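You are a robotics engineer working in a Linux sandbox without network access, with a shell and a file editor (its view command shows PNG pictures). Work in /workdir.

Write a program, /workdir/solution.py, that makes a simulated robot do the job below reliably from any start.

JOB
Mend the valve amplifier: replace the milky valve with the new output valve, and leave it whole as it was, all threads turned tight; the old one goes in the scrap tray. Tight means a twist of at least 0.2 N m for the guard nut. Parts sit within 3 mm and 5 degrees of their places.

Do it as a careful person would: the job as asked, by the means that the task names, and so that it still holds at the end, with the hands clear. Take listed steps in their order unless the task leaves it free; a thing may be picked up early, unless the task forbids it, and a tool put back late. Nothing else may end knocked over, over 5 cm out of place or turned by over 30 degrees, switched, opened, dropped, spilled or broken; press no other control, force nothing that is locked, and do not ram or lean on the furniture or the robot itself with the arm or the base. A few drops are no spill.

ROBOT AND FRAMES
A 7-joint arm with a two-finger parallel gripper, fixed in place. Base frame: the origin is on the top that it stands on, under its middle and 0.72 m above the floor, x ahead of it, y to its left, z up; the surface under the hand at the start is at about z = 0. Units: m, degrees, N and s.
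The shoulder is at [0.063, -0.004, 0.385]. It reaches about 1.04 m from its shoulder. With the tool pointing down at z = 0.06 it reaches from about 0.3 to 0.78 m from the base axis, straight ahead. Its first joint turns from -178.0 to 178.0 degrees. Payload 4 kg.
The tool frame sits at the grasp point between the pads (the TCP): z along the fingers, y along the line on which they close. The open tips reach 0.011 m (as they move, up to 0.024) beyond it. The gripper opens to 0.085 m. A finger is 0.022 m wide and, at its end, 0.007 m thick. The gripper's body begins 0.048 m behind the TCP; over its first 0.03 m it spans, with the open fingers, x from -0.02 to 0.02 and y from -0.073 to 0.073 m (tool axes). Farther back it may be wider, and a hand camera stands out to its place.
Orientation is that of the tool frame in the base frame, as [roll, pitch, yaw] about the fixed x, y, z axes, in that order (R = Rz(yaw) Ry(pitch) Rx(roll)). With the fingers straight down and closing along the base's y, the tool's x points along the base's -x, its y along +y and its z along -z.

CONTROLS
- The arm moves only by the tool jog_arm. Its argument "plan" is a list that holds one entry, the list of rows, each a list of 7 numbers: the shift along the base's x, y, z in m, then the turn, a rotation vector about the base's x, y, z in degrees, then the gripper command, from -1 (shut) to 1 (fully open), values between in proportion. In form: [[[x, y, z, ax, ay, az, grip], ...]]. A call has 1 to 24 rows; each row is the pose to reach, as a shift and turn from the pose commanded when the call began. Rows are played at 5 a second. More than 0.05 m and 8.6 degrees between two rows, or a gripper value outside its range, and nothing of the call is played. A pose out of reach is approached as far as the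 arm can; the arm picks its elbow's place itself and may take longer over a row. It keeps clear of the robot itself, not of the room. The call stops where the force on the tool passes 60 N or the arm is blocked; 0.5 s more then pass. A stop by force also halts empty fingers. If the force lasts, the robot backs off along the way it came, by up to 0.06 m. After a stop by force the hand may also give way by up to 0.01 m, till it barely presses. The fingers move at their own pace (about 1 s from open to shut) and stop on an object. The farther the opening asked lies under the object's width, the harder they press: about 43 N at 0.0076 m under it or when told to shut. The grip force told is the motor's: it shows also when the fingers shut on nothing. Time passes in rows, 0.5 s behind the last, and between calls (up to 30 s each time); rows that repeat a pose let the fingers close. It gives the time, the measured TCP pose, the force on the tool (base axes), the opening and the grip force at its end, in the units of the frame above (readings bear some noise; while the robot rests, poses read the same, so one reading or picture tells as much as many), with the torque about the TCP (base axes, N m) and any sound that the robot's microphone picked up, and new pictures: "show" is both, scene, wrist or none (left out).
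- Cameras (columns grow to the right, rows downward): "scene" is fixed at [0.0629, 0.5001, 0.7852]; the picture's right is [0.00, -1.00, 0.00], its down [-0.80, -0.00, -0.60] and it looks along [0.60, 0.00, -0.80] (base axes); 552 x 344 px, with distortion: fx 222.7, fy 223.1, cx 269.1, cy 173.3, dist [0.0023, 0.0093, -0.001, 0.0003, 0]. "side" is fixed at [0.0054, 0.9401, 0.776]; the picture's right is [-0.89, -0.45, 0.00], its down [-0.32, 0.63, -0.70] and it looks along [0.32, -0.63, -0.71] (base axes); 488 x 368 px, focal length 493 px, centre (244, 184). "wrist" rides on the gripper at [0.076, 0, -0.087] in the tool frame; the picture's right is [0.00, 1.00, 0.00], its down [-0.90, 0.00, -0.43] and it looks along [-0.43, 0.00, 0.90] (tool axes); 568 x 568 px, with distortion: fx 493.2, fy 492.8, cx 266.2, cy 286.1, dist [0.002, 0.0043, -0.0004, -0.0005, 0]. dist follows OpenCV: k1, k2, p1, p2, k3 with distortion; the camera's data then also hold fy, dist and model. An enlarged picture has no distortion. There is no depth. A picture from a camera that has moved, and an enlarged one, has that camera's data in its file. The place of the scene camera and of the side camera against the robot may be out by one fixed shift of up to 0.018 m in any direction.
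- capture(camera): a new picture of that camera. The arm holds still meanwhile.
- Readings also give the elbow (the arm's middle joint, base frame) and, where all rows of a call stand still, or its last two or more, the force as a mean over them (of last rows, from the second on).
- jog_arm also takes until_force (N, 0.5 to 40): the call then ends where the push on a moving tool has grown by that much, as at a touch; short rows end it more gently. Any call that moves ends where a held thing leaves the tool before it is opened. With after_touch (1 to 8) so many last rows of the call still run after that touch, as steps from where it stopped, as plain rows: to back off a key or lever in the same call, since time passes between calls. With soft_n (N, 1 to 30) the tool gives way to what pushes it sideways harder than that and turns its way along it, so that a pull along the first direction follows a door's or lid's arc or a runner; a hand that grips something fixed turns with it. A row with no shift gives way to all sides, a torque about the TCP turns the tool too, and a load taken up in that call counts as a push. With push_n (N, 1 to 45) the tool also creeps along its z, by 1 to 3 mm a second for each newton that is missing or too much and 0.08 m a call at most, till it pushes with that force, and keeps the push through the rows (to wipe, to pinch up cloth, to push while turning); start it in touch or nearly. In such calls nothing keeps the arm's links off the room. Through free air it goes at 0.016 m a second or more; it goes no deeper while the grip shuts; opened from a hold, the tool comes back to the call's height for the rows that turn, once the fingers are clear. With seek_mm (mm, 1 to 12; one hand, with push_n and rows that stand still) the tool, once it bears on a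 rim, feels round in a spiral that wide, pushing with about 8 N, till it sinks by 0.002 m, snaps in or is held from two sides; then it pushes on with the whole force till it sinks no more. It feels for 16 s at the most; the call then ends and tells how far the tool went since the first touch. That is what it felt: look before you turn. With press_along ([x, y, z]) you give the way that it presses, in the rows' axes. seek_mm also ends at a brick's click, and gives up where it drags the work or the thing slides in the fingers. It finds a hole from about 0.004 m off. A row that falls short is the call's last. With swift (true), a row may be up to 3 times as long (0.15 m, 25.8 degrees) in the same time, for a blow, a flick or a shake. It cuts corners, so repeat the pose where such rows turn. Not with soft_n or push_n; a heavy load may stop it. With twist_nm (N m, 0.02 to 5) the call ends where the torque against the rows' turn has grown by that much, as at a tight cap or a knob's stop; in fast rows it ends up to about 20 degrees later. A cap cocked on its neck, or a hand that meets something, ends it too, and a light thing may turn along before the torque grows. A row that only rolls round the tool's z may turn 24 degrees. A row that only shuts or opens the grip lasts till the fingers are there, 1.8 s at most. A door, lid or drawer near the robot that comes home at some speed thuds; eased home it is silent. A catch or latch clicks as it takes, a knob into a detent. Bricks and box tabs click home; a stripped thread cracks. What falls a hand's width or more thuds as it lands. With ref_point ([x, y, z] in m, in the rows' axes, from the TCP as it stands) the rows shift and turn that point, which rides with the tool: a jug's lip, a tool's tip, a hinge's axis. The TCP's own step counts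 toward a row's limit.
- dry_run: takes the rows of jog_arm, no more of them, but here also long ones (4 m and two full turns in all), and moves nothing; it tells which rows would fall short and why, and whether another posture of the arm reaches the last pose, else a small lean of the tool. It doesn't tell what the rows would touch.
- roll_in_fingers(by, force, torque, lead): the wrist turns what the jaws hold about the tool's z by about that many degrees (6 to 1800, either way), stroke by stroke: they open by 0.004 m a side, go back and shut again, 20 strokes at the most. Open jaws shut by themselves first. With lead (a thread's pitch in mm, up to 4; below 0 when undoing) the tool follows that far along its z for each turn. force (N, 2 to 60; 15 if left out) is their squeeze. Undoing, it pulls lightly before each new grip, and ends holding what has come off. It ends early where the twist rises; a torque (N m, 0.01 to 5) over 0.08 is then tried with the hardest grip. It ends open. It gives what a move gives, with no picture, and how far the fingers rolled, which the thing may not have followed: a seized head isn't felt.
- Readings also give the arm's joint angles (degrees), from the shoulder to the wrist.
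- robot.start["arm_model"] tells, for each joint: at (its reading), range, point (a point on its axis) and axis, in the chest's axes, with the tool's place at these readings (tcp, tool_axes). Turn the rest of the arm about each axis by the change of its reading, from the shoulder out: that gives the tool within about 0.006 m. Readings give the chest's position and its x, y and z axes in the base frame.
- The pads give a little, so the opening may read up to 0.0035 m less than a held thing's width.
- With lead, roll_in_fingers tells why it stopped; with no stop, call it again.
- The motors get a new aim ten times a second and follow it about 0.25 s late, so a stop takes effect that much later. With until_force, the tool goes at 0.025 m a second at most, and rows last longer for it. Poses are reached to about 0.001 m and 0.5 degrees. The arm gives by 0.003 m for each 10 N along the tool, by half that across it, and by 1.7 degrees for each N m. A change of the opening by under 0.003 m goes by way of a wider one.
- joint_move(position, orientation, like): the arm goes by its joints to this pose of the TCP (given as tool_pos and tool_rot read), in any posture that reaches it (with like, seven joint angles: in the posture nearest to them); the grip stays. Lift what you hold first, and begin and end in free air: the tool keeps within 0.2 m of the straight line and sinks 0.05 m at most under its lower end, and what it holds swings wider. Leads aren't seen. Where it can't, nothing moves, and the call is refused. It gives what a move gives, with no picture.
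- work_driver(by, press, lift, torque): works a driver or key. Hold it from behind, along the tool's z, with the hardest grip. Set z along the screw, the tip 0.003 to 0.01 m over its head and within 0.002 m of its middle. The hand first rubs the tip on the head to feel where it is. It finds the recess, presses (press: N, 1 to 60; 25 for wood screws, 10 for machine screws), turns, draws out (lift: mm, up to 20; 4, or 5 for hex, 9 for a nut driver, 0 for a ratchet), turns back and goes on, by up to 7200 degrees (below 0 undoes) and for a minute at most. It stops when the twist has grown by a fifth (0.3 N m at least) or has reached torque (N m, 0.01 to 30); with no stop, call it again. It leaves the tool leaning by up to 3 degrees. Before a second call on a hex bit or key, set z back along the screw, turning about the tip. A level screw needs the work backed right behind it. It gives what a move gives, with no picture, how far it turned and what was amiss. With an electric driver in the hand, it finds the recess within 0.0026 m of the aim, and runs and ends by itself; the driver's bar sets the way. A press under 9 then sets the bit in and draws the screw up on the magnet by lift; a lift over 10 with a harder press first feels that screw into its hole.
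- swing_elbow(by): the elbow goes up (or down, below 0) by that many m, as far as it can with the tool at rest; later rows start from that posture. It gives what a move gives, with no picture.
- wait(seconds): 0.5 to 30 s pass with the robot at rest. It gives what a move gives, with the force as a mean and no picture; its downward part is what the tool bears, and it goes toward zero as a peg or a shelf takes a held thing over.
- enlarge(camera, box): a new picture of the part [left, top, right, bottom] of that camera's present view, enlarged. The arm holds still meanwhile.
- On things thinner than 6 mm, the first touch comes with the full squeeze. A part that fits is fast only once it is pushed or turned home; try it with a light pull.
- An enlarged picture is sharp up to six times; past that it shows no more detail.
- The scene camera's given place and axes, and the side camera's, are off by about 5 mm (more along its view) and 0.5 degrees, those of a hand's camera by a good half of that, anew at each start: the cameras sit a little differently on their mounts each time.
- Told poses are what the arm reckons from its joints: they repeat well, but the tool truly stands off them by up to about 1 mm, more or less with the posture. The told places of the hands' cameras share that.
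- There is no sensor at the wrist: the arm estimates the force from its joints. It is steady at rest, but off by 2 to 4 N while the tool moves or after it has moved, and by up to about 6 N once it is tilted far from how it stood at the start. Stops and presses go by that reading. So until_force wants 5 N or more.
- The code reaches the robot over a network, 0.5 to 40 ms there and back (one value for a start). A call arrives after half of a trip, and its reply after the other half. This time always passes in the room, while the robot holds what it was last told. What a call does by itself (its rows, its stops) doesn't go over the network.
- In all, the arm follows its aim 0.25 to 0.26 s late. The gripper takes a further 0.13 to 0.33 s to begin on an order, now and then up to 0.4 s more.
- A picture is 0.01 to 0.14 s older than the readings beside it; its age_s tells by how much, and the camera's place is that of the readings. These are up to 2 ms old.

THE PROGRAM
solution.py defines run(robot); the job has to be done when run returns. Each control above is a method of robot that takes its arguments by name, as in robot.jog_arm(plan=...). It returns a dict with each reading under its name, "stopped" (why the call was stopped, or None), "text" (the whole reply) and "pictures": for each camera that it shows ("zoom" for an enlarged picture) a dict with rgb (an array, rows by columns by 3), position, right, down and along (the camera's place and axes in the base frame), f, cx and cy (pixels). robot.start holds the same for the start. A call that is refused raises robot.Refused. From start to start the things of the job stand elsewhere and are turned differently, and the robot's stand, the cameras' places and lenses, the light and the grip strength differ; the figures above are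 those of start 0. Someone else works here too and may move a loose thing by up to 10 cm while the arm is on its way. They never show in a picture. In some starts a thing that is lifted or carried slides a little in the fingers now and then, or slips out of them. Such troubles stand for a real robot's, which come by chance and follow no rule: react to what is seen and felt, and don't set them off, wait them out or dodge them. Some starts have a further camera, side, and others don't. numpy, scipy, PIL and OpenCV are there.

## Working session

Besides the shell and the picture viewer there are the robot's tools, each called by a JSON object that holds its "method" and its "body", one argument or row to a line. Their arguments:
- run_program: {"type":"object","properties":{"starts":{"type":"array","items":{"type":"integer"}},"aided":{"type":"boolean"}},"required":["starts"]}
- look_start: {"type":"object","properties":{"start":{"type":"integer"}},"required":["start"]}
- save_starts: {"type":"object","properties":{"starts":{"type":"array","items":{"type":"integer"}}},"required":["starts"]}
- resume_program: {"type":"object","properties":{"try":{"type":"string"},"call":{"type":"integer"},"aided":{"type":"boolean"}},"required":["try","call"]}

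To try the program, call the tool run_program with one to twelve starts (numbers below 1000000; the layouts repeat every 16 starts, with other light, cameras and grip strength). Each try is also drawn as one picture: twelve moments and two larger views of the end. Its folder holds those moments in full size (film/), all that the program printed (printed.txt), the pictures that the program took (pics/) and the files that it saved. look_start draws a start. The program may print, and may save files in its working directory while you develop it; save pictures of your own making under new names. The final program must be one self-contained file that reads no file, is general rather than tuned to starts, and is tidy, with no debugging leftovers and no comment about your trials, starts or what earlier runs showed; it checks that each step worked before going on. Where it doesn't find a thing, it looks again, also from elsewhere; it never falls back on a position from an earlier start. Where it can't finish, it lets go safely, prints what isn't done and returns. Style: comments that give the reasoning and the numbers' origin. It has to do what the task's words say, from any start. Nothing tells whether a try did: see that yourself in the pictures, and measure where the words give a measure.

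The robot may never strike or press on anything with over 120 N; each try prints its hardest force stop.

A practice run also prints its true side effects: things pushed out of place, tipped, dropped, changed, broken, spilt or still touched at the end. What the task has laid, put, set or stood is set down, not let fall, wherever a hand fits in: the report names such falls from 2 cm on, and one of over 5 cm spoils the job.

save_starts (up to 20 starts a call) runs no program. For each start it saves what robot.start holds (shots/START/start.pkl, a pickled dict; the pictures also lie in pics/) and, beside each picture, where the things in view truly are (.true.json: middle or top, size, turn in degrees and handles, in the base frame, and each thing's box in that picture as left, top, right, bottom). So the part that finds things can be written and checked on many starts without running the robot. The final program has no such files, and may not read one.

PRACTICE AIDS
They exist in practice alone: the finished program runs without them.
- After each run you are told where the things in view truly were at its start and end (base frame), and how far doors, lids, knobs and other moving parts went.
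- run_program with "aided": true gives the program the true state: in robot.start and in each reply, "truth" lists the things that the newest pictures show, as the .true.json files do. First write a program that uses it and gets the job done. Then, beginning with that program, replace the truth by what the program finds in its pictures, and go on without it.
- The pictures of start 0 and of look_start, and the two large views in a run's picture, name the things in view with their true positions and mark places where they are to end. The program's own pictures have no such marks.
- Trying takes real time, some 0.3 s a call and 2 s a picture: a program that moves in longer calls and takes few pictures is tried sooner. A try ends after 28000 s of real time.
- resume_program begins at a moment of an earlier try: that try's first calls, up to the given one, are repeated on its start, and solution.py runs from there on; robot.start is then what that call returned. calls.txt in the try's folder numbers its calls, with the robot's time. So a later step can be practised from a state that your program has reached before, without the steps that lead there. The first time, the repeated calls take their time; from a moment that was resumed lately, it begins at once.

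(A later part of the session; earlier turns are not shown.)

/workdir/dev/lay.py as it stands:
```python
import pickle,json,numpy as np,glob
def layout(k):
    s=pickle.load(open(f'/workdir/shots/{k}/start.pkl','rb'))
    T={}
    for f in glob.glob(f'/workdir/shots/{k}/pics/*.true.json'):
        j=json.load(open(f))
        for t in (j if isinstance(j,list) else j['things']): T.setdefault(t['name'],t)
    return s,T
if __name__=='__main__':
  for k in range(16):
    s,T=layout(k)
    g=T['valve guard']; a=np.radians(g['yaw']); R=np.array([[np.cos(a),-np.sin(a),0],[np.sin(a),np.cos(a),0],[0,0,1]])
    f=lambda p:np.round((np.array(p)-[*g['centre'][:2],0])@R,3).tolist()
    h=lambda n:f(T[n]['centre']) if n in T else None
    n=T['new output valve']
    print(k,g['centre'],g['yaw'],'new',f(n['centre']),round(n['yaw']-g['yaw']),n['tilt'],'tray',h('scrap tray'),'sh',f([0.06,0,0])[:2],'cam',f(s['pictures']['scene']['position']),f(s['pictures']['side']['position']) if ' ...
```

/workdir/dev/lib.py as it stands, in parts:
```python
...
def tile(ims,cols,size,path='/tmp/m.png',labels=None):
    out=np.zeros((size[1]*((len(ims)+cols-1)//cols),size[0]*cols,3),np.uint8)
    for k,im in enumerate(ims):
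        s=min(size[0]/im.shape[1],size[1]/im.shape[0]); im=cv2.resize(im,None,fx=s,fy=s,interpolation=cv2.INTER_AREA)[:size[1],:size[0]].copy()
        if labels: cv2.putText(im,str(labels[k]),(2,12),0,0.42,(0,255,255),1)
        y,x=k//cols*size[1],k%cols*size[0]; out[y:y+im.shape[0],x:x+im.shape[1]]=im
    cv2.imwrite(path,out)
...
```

{"method": "run_program", "body": {
  "starts": [54,1004,2013,3006,4015,5008,6001,7010,8003,9012,10006,11015],
  "aided": false
}}

```text
start 54: the program ran to its end; ended at 978 s after 432 calls; force stops 0; side effects: none; picture: runs/043_start54/film.png
truly, at the start (base frame, m): valve guard middle [0.29, 0.49, 0.158], turned -90.0 degrees; rectifier valve middle [0.29, 0.546, 0.111], turned -90.0 degrees; new output valve middle [0.256, 0.769, 0.023], turned -9.0 degrees; red driver valve middle [0.29, 0.434, 0.111], turned -90.0 degrees; guard nut middle [0.29, 0.595, 0.172], turned -90.0 degrees; guard nut middle [0.29, 0.385, 0.172], turned -90.0 degrees; milky valve middle [0.29, 0.49, 0.111], turned -90.0 degrees; scrap tray inside top [0.315, 0.268, 0.013], turned -90.0 degrees; valve amplifier middle [0.319, 0.49, 0.092], turned -90.0 degrees
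truly, at the end (base frame, m): valve guard middle [0.29, 0.491, 0.158], turned -90.0 degrees; rectifier valve middle [0.29, 0.546, 0.111], turned -90.0 degrees; new output valve middle [0.291, 0.49, 0.111], turned 118.0 degrees; red driver valve middle [0.291, 0.434, 0.111], turned -90.0 degrees; guard nut middle [0.29, 0.595, 0.172], turned -165.0 degrees; guard nut middle [0.291, 0.385, 0.172], turned -12.0 degrees; milky valve middle [0.315, 0.273, 0.028], turned -60.0 degrees; scrap tray inside top [0.315, 0.268, 0.013], turned -90.0 degrees; valve amplifier middle [0.319, 0.491, 0.092], turned -90.0 degrees; red work board middle [0.315, 0.491, 0.013], turned -90.0 degrees; scrap tray middle [0.315, 0.268, 0.023], turned -90.0 degrees; boom microphone middle [0.58, 0.18, 0.287], turned 90.0 degrees; amplifier leaflet middle [0.609, 0.519, 0.133], turned -97.0 degrees
Trying again: the new valve didn't snap into its socket.
The amplifier is mended.

start 1004: the program ran to its end; ended at 933 s after 413 calls; force stops 0; side effects: none; picture: runs/043_start1004/film.png
truly, at the start (base frame, m): valve guard middle [0.552, 0.141, 0.158], turned -135.0 degrees; rectifier valve middle [0.591, 0.181, 0.111], turned -135.0 degrees; new output valve middle [0.647, 0.319, 0.024], turned 167.0 degrees; red driver valve middle [0.512, 0.102, 0.111], turned -135.0 degrees; guard nut middle [0.626, 0.216, 0.172], turned -135.0 degrees; guard nut middle [0.477, 0.067, 0.172], turned -135.0 degrees; milky valve middle [0.552, 0.141, 0.111], turned -135.0 degrees; scrap tray inside top [0.412, -0.033, 0.013], turned -135.0 degrees; valve amplifier middle [0.572, 0.121, 0.092], turned -135.0 degrees; red work board middle [0.569, 0.124, 0.013], turned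 -135.0 degrees; boom microphone middle [0.537, -0.283, 0.287], turned 45.0 degrees
truly, at the end (base frame, m): valve guard middle [0.553, 0.141, 0.158], turned -135.0 degrees; rectifier valve middle [0.592, 0.181, 0.111], turned -135.0 degrees; new output valve middle [0.552, 0.141, 0.111], turned 139.0 degrees; red driver valve middle [0.512, 0.102, 0.111], turned -135.0 degrees; guard nut middle [0.626, 0.215, 0.172], turned -38.0 degrees; guard nut middle [0.478, 0.067, 0.172], turned -48.0 degrees; milky valve middle [0.407, -0.033, 0.028], turned -180.0 degrees; scrap tray inside top [0.413, -0.033, 0.013], turned -135.0 degrees; valve amplifier middle [0.573, 0.121, 0.092], turned -135.0 degrees; red work board middle [0.57, 0.124, 0.013], turned -135.0 degrees; scrap tray middle [0.413, -0.033, 0.023], turned -135.0 degrees; boom microphone middle [0.537, -0.283, 0.287], turned 45.0 degrees
The amplifier is mended.

start 2013: the program ran to its end; ended at 961 s after 419 calls; force stops 0; side effects: none; picture: runs/043_start2013/film.png
truly, at the start (base frame, m): valve guard middle [0.445, 0.106, 0.158], turned -135.0 degrees; rectifier valve middle [0.485, 0.146, 0.111], turned -135.0 degrees; new output valve middle [0.669, 0.247, 0.025], turned 164.0 degrees; red driver valve middle [0.406, 0.066, 0.111], turned -135.0 degrees; guard nut middle [0.52, 0.18, 0.172], turned -135.0 degrees; guard nut middle [0.371, 0.032, 0.172], turned -135.0 degrees; milky valve middle [0.445, 0.106, 0.111], turned -135.0 degrees; scrap tray inside top [0.306, -0.069, 0.013], turned -135.0 degrees
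truly, at the end (base frame, m): valve guard middle [0.445, 0.106, 0.158], turned -135.0 degrees; rectifier valve middle [0.485, 0.146, 0.111], turned -135.0 degrees; new output valve middle [0.445, 0.106, 0.111], turned -88.0 degrees; red driver valve middle [0.406, 0.066, 0.111], turned -135.0 degrees; guard nut middle [0.52, 0.18, 0.172], turned -35.0 degrees; guard nut middle [0.371, 0.032, 0.172], turned -52.0 degrees; milky valve middle [0.305, -0.072, 0.028], turned -105.0 degrees; scrap tray inside top [0.306, -0.069, 0.013], turned -135.0 degrees; valve amplifier middle [0.466, 0.085, 0.092], turned -135.0 degrees; red work board middle [0.463, 0.088, 0.013], turned -135.0 degrees; scrap tray middle [0.306, -0.069, 0.023], turned -135.0 degrees; boom microphone middle [0.431, -0.318, 0.287], turned 45.0 degrees; amplifier leaflet middle [0.646, -0.168, 0.133], turned -137.0 degrees
The amplifier is mended.

start 3006: the program ran to its end; ended at 951 s after 419 calls; force stops 0; side effects: none; picture: runs/043_start3006/film.png
truly, at the start (base frame, m): valve guard middle [0.481, 0.071, 0.158], turned -135.0 degrees; rectifier valve middle [0.52, 0.11, 0.111], turned -135.0 degrees; new output valve middle [0.691, 0.135, 0.025], turned -155.0 degrees; red driver valve middle [0.441, 0.031, 0.111], turned -135.0 degrees; guard nut middle [0.555, 0.145, 0.172], turned -135.0 degrees; guard nut middle [0.407, -0.004, 0.172], turned -135.0 degrees; milky valve middle [0.481, 0.071, 0.111], turned -135.0 degrees; scrap tray inside top [0.342, -0.104, 0.013], turned -135.0 degrees; valve amplifier middle [0.501, 0.05, 0.092], turned -135.0 degrees; red work board middle [0.499, 0.053, 0.013], turned -135.0 degrees
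truly, at the end (base frame, m): valve guard middle [0.481, 0.07, 0.158], turned -135.0 degrees; rectifier valve middle [0.52, 0.11, 0.111], turned -135.0 degrees; new output valve middle [0.481, 0.07, 0.111], turned -90.0 degrees; red driver valve middle [0.441, 0.031, 0.111], turned -135.0 degrees; guard nut middle [0.555, 0.145, 0.172], turned -41.0 degrees; guard nut middle [0.407, -0.004, 0.172], turned 154.0 degrees; milky valve middle [0.341, -0.106, 0.028], turned -90.0 degrees; scrap tray inside top [0.342, -0.104, 0.013], turned -135.0 degrees; valve amplifier middle [0.501, 0.05, 0.092], turned -135.0 degrees; red work board middle [0.499, 0.053, 0.013], turned -135.0 degrees; scrap tray middle [0.342, -0.104, 0.023], turned -135.0 degrees; boom microphone middle [0.467, -0.354, 0.287], turned 45.0 degrees; amplifier leaflet middle [0.785, -0.074, 0.133], turned -128.0 degrees
The amplifier is mended.

start 4015: the program ran to its end; ended at 1339 s after 613 calls; force stops 0; side effects: none; picture: runs/043_start4015/film.png
truly, at the start (base frame, m): valve guard middle [0.587, 0.177, 0.158], turned -135.0 degrees; rectifier valve middle [0.627, 0.216, 0.111], turned -135.0 degrees; new output valve middle [0.709, 0.287, 0.025], turned -134.0 degrees; red driver valve middle [0.547, 0.137, 0.111], turned -135.0 degrees; guard nut middle [0.661, 0.251, 0.172], turned -135.0 degrees; guard nut middle [0.513, 0.102, 0.172], turned -135.0 degrees; milky valve middle [0.587, 0.177, 0.111], turned -135.0 degrees; scrap tray inside top [0.448, 0.002, 0.013], turned -135.0 degrees
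truly, at the end (base frame, m): valve guard middle [0.587, 0.177, 0.158], turned -135.0 degrees; rectifier valve middle [0.627, 0.216, 0.111], turned -135.0 degrees; new output valve middle [0.587, 0.176, 0.111], turned 31.0 degrees; red driver valve middle [0.548, 0.137, 0.111], turned -135.0 degrees; guard nut middle [0.661, 0.251, 0.172], turned 100.0 degrees; guard nut middle [0.513, 0.102, 0.172], turned 140.0 degrees; milky valve middle [0.453, 0.005, 0.028], turned 0.0 degrees; scrap tray inside top [0.448, 0.002, 0.013], turned -135.0 degrees; valve amplifier middle [0.608, 0.156, 0.092], turned -135.0 degrees; red work board middle [0.605, 0.159, 0.013], turned -135.0 degrees; amplifier leaflet middle [0.823, -0.003, 0.133], turned -130.0 degrees; scrap tray middle [0.448, 0.002, 0.023], turned -135.0 degrees; boom microphone middle [0.573, -0.248, 0.287], turned 45.0 degrees
Trying again: the first nut slipped out of the fingers.
Trying again: the guard slipped out of the fingers.
Trying again: the first nut lies upside down.
Trying again: the first nut had to be laid upright.
Trying again: the first nut slipped out of the fingers.
Trying again: the first nut had to be laid upright.
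Trying again: the first nut slipped out of the fingers.
Trying again: the first nut lies upside down.
Trying again: the first nut had to be laid upright.
Trying again: the first nut had to be laid upright.
The amplifier is mended.

start 5008: the program ran to its end; ended at 1097 s after 492 calls; force stops 0; side effects: none; picture: runs/043_start5008/film.png
truly, at the start (base frame, m): valve guard middle [0.29, 0.39, 0.158], turned -90.0 degrees; rectifier valve middle [0.29, 0.446, 0.111], turned -90.0 degrees; new output valve middle [0.381, 0.635, 0.025], turned 28.0 degrees; red driver valve middle [0.29, 0.334, 0.111], turned -90.0 degrees; guard nut middle [0.29, 0.495, 0.172], turned -90.0 degrees; guard nut middle [0.29, 0.285, 0.172], turned -90.0 degrees; milky valve middle [0.29, 0.39, 0.111], turned -90.0 degrees; scrap tray inside top [0.315, 0.168, 0.013], turned -90.0 degrees
truly, at the end (base frame, m): valve guard middle [0.291, 0.389, 0.158], turned -90.0 degrees; rectifier valve middle [0.29, 0.446, 0.111], turned -90.0 degrees; new output valve middle [0.291, 0.39, 0.111], turned -154.0 degrees; red driver valve middle [0.29, 0.334, 0.111], turned -90.0 degrees; guard nut middle [0.29, 0.495, 0.172], turned 143.0 degrees; guard nut middle [0.291, 0.285, 0.172], turned -166.0 degrees; milky valve middle [0.314, 0.171, 0.028], turned -46.0 degrees; scrap tray inside top [0.315, 0.168, 0.013], turned -90.0 degrees; valve amplifier middle [0.319, 0.39, 0.092], turned -90.0 degrees; red work board middle [0.315, 0.39, 0.013], turned -90.0 degrees; scrap tray middle [0.315, 0.168, 0.023], turned -90.0 degrees; boom microphone middle [0.58, 0.08, 0.287], turned 90.0 degrees; amplifier leaflet middle [0.599, 0.465, 0.133], turned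 -82.0 degrees
Trying again: the second nut slipped out of the fingers.
Trying again: the second nut lies upside down.
Trying again: the second nut had to be laid upright.
Trying again: the second nut had to be laid upright.
The amplifier is mended.

start 6001: the program ran to its end; ended at 970 s after 431 calls; force stops 0; side effects: none; picture: runs/043_start6001/film.png
truly, at the start (base frame, m): valve guard middle [0.552, 0.212, 0.158], turned -135.0 degrees; rectifier valve middle [0.591, 0.252, 0.111], turned -135.0 degrees; new output valve middle [0.782, 0.334, 0.025], turned 163.0 degrees; red driver valve middle [0.512, 0.172, 0.111], turned -135.0 degrees; guard nut middle [0.626, 0.286, 0.172], turned -135.0 degrees; guard nut middle [0.477, 0.138, 0.172], turned -135.0 degrees; milky valve middle [0.552, 0.212, 0.111], turned -135.0 degrees; scrap tray inside top [0.412, 0.037, 0.013], turned -135.0 degrees; valve amplifier middle [0.572, 0.192, 0.092], turned -135.0 degrees; red work board middle [0.569, 0.194, 0.013], turned -135.0 degrees
truly, at the end (base frame, m): valve guard middle [0.552, 0.212, 0.158], turned -135.0 degrees; rectifier valve middle [0.591, 0.252, 0.111], turned -135.0 degrees; new output valve middle [0.552, 0.212, 0.111], turned -71.0 degrees; red driver valve middle [0.512, 0.172, 0.111], turned -135.0 degrees; guard nut middle [0.626, 0.286, 0.172], turned 149.0 degrees; guard nut middle [0.478, 0.138, 0.172], turned -33.0 degrees; milky valve middle [0.416, 0.037, 0.028], turned 0.0 degrees; scrap tray inside top [0.413, 0.037, 0.013], turned -135.0 degrees; valve amplifier middle [0.572, 0.192, 0.092], turned -135.0 degrees; red work board middle [0.569, 0.194, 0.013], turned -135.0 degrees; scrap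 tray middle [0.413, 0.037, 0.023], turned -135.0 degrees; boom microphone middle [0.537, -0.212, 0.287], turned 45.0 degrees
Trying again: the new valve has to be gripped another way.
The amplifier is mended.

start 7010: the program ran to its end; ended at 1039 s after 464 calls; force stops 0; side effects: none; picture: runs/043_start7010/film.png
truly, at the start (base frame, m): valve guard middle [0.481, 0.141, 0.158], turned -135.0 degrees; rectifier valve middle [0.52, 0.181, 0.111], turned -135.0 degrees; new output valve middle [0.716, 0.248, 0.024], turned 89.0 degrees; red driver valve middle [0.441, 0.102, 0.111], turned -135.0 degrees; guard nut middle [0.555, 0.216, 0.172], turned -135.0 degrees; guard nut middle [0.407, 0.067, 0.172], turned -135.0 degrees; milky valve middle [0.481, 0.141, 0.111], turned -135.0 degrees; scrap tray inside top [0.342, -0.033, 0.013], turned -135.0 degrees
truly, at the end (base frame, m): valve guard middle [0.481, 0.141, 0.158], turned -135.0 degrees; rectifier valve middle [0.52, 0.181, 0.111], turned -135.0 degrees; new output valve middle [0.481, 0.141, 0.111], turned 30.0 degrees; red driver valve middle [0.441, 0.102, 0.111], turned -135.0 degrees; guard nut middle [0.555, 0.215, 0.172], turned -78.0 degrees; guard nut middle [0.406, 0.067, 0.172], turned -49.0 degrees; milky valve middle [0.341, -0.028, 0.028], turned -91.0 degrees; scrap tray inside top [0.341, -0.033, 0.013], turned -135.0 degrees; valve amplifier middle [0.501, 0.121, 0.092], turned -135.0 degrees; red work board middle [0.498, 0.123, 0.013], turned -135.0 degrees; scrap tray middle [0.341, -0.033, 0.023], turned -135.0 degrees; boom microphone middle [0.467, -0.283, 0.287], turned 45.0 degrees; amplifier leaflet middle [0.743, -0.037, 0.133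], turned -130.0 degrees
Trying again: the second nut slipped out of the fingers.
Trying again: the new valve has to be gripped another way.
Trying again: the fingers landed on something by the guard.
The amplifier is mended.

start 8003: the program ran to its end; ended at 964 s after 431 calls; force stops 0; side effects: none; picture: runs/043_start8003/film.png
truly, at the start (base frame, m): valve guard middle [0.552, 0.141, 0.158], turned -135.0 degrees; rectifier valve middle [0.591, 0.181, 0.111], turned -135.0 degrees; new output valve middle [0.623, 0.345, 0.025], turned 91.0 degrees; red driver valve middle [0.512, 0.102, 0.111], turned -135.0 degrees; guard nut middle [0.626, 0.216, 0.172], turned -135.0 degrees; guard nut middle [0.477, 0.067, 0.172], turned -135.0 degrees; milky valve middle [0.552, 0.141, 0.111], turned -135.0 degrees; scrap tray inside top [0.412, -0.033, 0.013], turned -135.0 degrees
truly, at the end (base frame, m): valve guard middle [0.552, 0.14, 0.158], turned -135.0 degrees; rectifier valve middle [0.591, 0.181, 0.111], turned -135.0 degrees; new output valve middle [0.552, 0.141, 0.111], turned 33.0 degrees; red driver valve middle [0.512, 0.101, 0.111], turned -135.0 degrees; guard nut middle [0.626, 0.215, 0.172], turned -37.0 degrees; guard nut middle [0.478, 0.066, 0.172], turned -46.0 degrees; milky valve middle [0.416, -0.034, 0.028], turned 180.0 degrees; scrap tray inside top [0.413, -0.034, 0.013], turned -135.0 degrees; valve amplifier middle [0.572, 0.12, 0.092], turned -135.0 degrees; red work board middle [0.57, 0.123, 0.013], turned -135.0 degrees; scrap tray middle [0.413, -0.034, 0.023], turned -135.0 degrees; boom microphone middle [0.537, -0.283, 0.287], turned 45.0 degrees
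The amplifier is mended.

start 9012: the program ran to its end; ended at 924 s after 406 calls; force stops 0; side effects: none; picture: runs/043_start9012/film.png
truly, at the start (base frame, m): valve guard middle [0.516, 0.106, 0.158], turned -135.0 degrees; rectifier valve middle [0.556, 0.146, 0.111], turned -135.0 degrees; new output valve middle [0.616, 0.303, 0.024], turned -94.0 degrees; red driver valve middle [0.477, 0.066, 0.111], turned -135.0 degrees; guard nut middle [0.59, 0.18, 0.172], turned -135.0 degrees; guard nut middle [0.442, 0.032, 0.172], turned -135.0 degrees; milky valve middle [0.516, 0.106, 0.111], turned -135.0 degrees; scrap tray inside top [0.377, -0.069, 0.013], turned -135.0 degrees
truly, at the end (base frame, m): valve guard middle [0.517, 0.106, 0.158], turned -135.0 degrees; rectifier valve middle [0.556, 0.146, 0.111], turned -135.0 degrees; new output valve middle [0.516, 0.106, 0.111], turned 30.0 degrees; red driver valve middle [0.477, 0.067, 0.111], turned -135.0 degrees; guard nut middle [0.591, 0.18, 0.172], turned -38.0 degrees; guard nut middle [0.442, 0.032, 0.172], turned 141.0 degrees; milky valve middle [0.378, -0.065, 0.028], turned -90.0 degrees; scrap tray inside top [0.377, -0.069, 0.013], turned -135.0 degrees; valve amplifier middle [0.537, 0.086, 0.092], turned -135.0 degrees; red work board middle [0.534, 0.088, 0.013], turned -135.0 degrees; scrap tray middle [0.377, -0.069, 0.023], turned -135.0 degrees; amplifier leaflet middle [0.737, -0.103, 0.133], turned -135.0 degrees; boom microphone middle [0.502, -0.318, 0.287], turned 45.0 degrees
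The amplifier is mended.

start 10006: the program ran to its end; ended at 894 s after 399 calls; force stops 0; side effects: none; picture: runs/043_start10006/film.png
truly, at the start (base frame, m): valve guard middle [0.29, 0.49, 0.158], turned -90.0 degrees; rectifier valve middle [0.29, 0.546, 0.111], turned -90.0 degrees; new output valve middle [0.256, 0.769, 0.023], turned -9.0 degrees; red driver valve middle [0.29, 0.434, 0.111], turned -90.0 degrees; guard nut middle [0.29, 0.595, 0.172], turned -90.0 degrees; guard nut middle [0.29, 0.385, 0.172], turned -90.0 degrees; milky valve middle [0.29, 0.49, 0.111], turned -90.0 degrees; scrap tray inside top [0.315, 0.268, 0.013], turned -90.0 degrees; valve amplifier middle [0.319, 0.49, 0.092], turned -90.0 degrees
truly, at the end (base frame, m): valve guard middle [0.29, 0.491, 0.158], turned -90.0 degrees; rectifier valve middle [0.29, 0.546, 0.111], turned -90.0 degrees; new output valve middle [0.29, 0.49, 0.111], turned 117.0 degrees; red driver valve middle [0.29, 0.434, 0.111], turned -90.0 degrees; guard nut middle [0.29, 0.595, 0.172], turned -164.0 degrees; guard nut middle [0.29, 0.385, 0.172], turned 5.0 degrees; milky valve middle [0.318, 0.265, 0.028], turned -60.0 degrees; scrap tray inside top [0.315, 0.268, 0.013], turned -90.0 degrees; valve amplifier middle [0.319, 0.49, 0.092], turned -90.0 degrees; red work board middle [0.315, 0.49, 0.013], turned -90.0 degrees; scrap tray middle [0.315, 0.268, 0.023], turned -90.0 degrees; boom microphone middle [0.58, 0.18, 0.287], turned 90.0 degrees; amplifier leaflet middle [0.609, 0.519, 0.133], turned -97.0 degrees
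The amplifier is mended.

start 11015: the program ran to its end; ended at 986 s after 444 calls; force stops 0; side effects: none; picture: runs/043_start11015/film.png
truly, at the start (base frame, m): valve guard middle [0.29, 0.39, 0.158], turned -90.0 degrees; rectifier valve middle [0.29, 0.446, 0.111], turned -90.0 degrees; new output valve middle [0.353, 0.637, 0.025], turned -106.0 degrees; red driver valve middle [0.29, 0.334, 0.111], turned -90.0 degrees; guard nut middle [0.29, 0.495, 0.172], turned -90.0 degrees; guard nut middle [0.29, 0.285, 0.172], turned -90.0 degrees; milky valve middle [0.29, 0.39, 0.111], turned -90.0 degrees; scrap tray inside top [0.315, 0.168, 0.013], turned -90.0 degrees; boom microphone middle [0.58, 0.08, 0.287], turned 90.0 degrees; scrap tray middle [0.315, 0.168, 0.023], turned -90.0 degrees; stage towel middle [0.447, -0.149, 0.026], its own corners [[0.515, -0.121, 0.003], [0.471, -0.253, 0.007], [0.414, -0.243, 0.035], [0.4, -0.014, 0.005]], 25% lying open
truly, at the end (base frame, m): valve guard middle [0.29, 0.391, 0.158], turned -90.0 degrees; rectifier valve middle [0.29, 0.446, 0.111], turned -90.0 degrees; new output valve middle [0.29, 0.39, 0.111], turned 101.0 degrees; red driver valve middle [0.29, 0.334, 0.111], turned -90.0 degrees; guard nut middle [0.29, 0.495, 0.172], turned 7.0 degrees; guard nut middle [0.29, 0.285, 0.172], turned -24.0 degrees; milky valve middle [0.313, 0.171, 0.028], turned -45.0 degrees; scrap tray inside top [0.315, 0.168, 0.013], turned -90.0 degrees; valve amplifier middle [0.319, 0.39, 0.092], turned -90.0 degrees; red work board middle [0.315, 0.39, 0.013], turned -90.0 degrees; scrap tray middle [0.315, 0.168, 0.023], turned -90.0 degrees; boom microphone middle [0.58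, 0.08, 0.287], turned 90.0 degrees; amplifier leaflet middle [0.603, 0.483, 0.133], turned -97.0 degrees
The amplifier is mended.
```

View /workdir/runs/043_start4015/film.png

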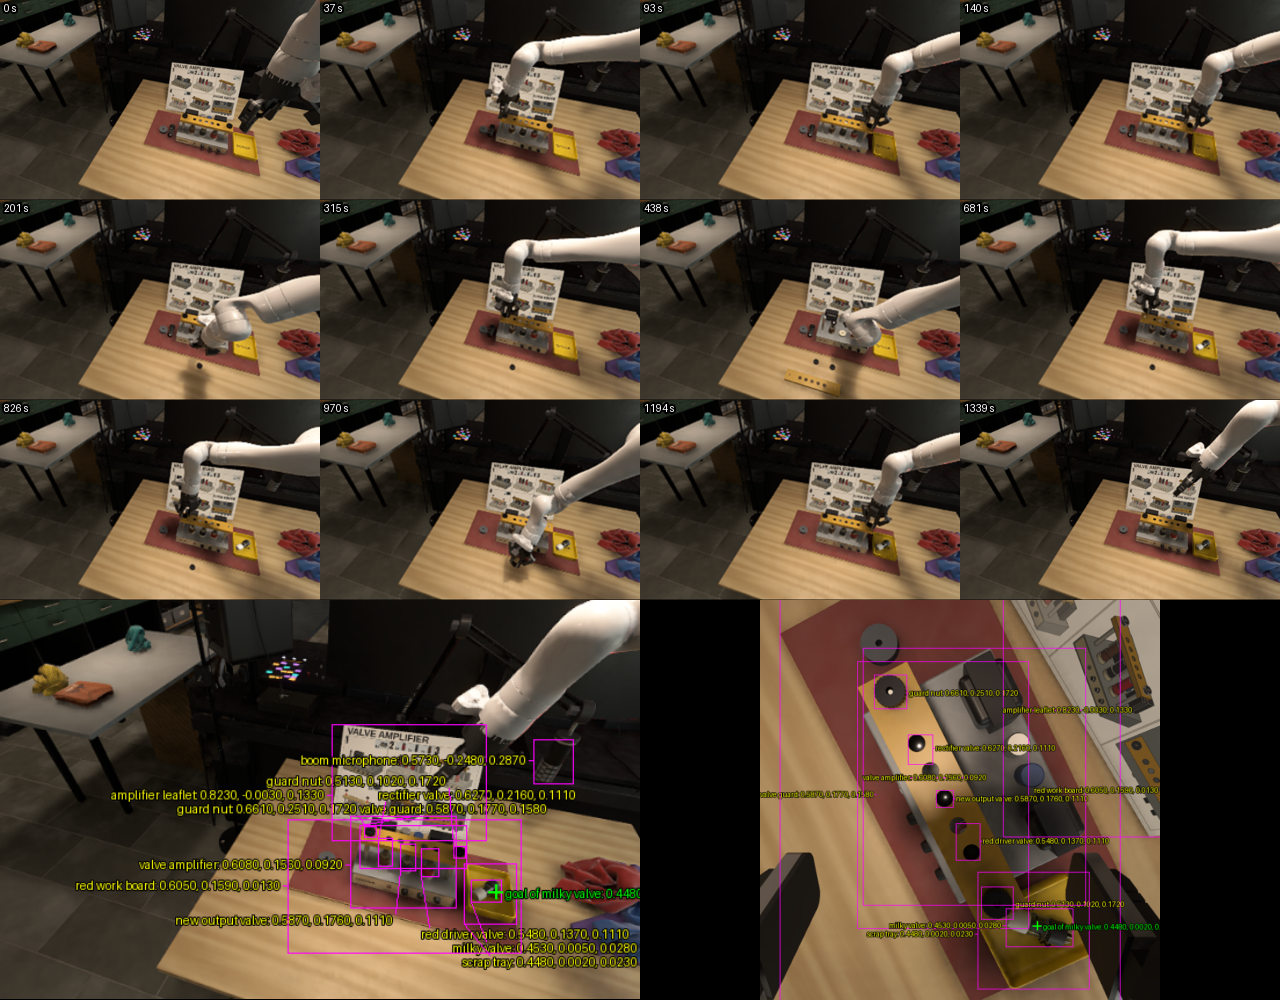

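```bash
cd /workdir && ls runs/043_start7010/pics/*.png | xargs -n1 basename | sed 's/.png//' | tr '\n' ' '; cmp solution.py runs/043_start7010/solution.py && echo same; cat > /tmp/m.py <<'EOF'
exec(open('/workdir/dev/lib.py').read())
fs=[f for f in sorted(glob.glob('/workdir/runs/043_start7010/pics/*.png')) if 300<int(f.split('/')[-1][:3])<400]
tile([cv2.imread(f) for f in fs],5,(260,260),labels=[f.split('/')[-1] for f in fs])
EOF
python3 /tmp/m.py
```

```text
000_scene 000_side 000_wrist 007_wrist 011_wrist 015_wrist 020_wrist 026_wrist 030_wrist 188_wrist 196_zoom 219_wrist 224_wrist 229_wrist 241_wrist 250_wrist 268_zoom 279_wrist 282_wrist 287_wrist 310_wrist 315_zoom 321_zoom 335_wrist 345_wrist 350_wrist 358_wrist 364_wrist 370_wrist 375_zoom 444_wrist 449_zoom 519_wrist same
```

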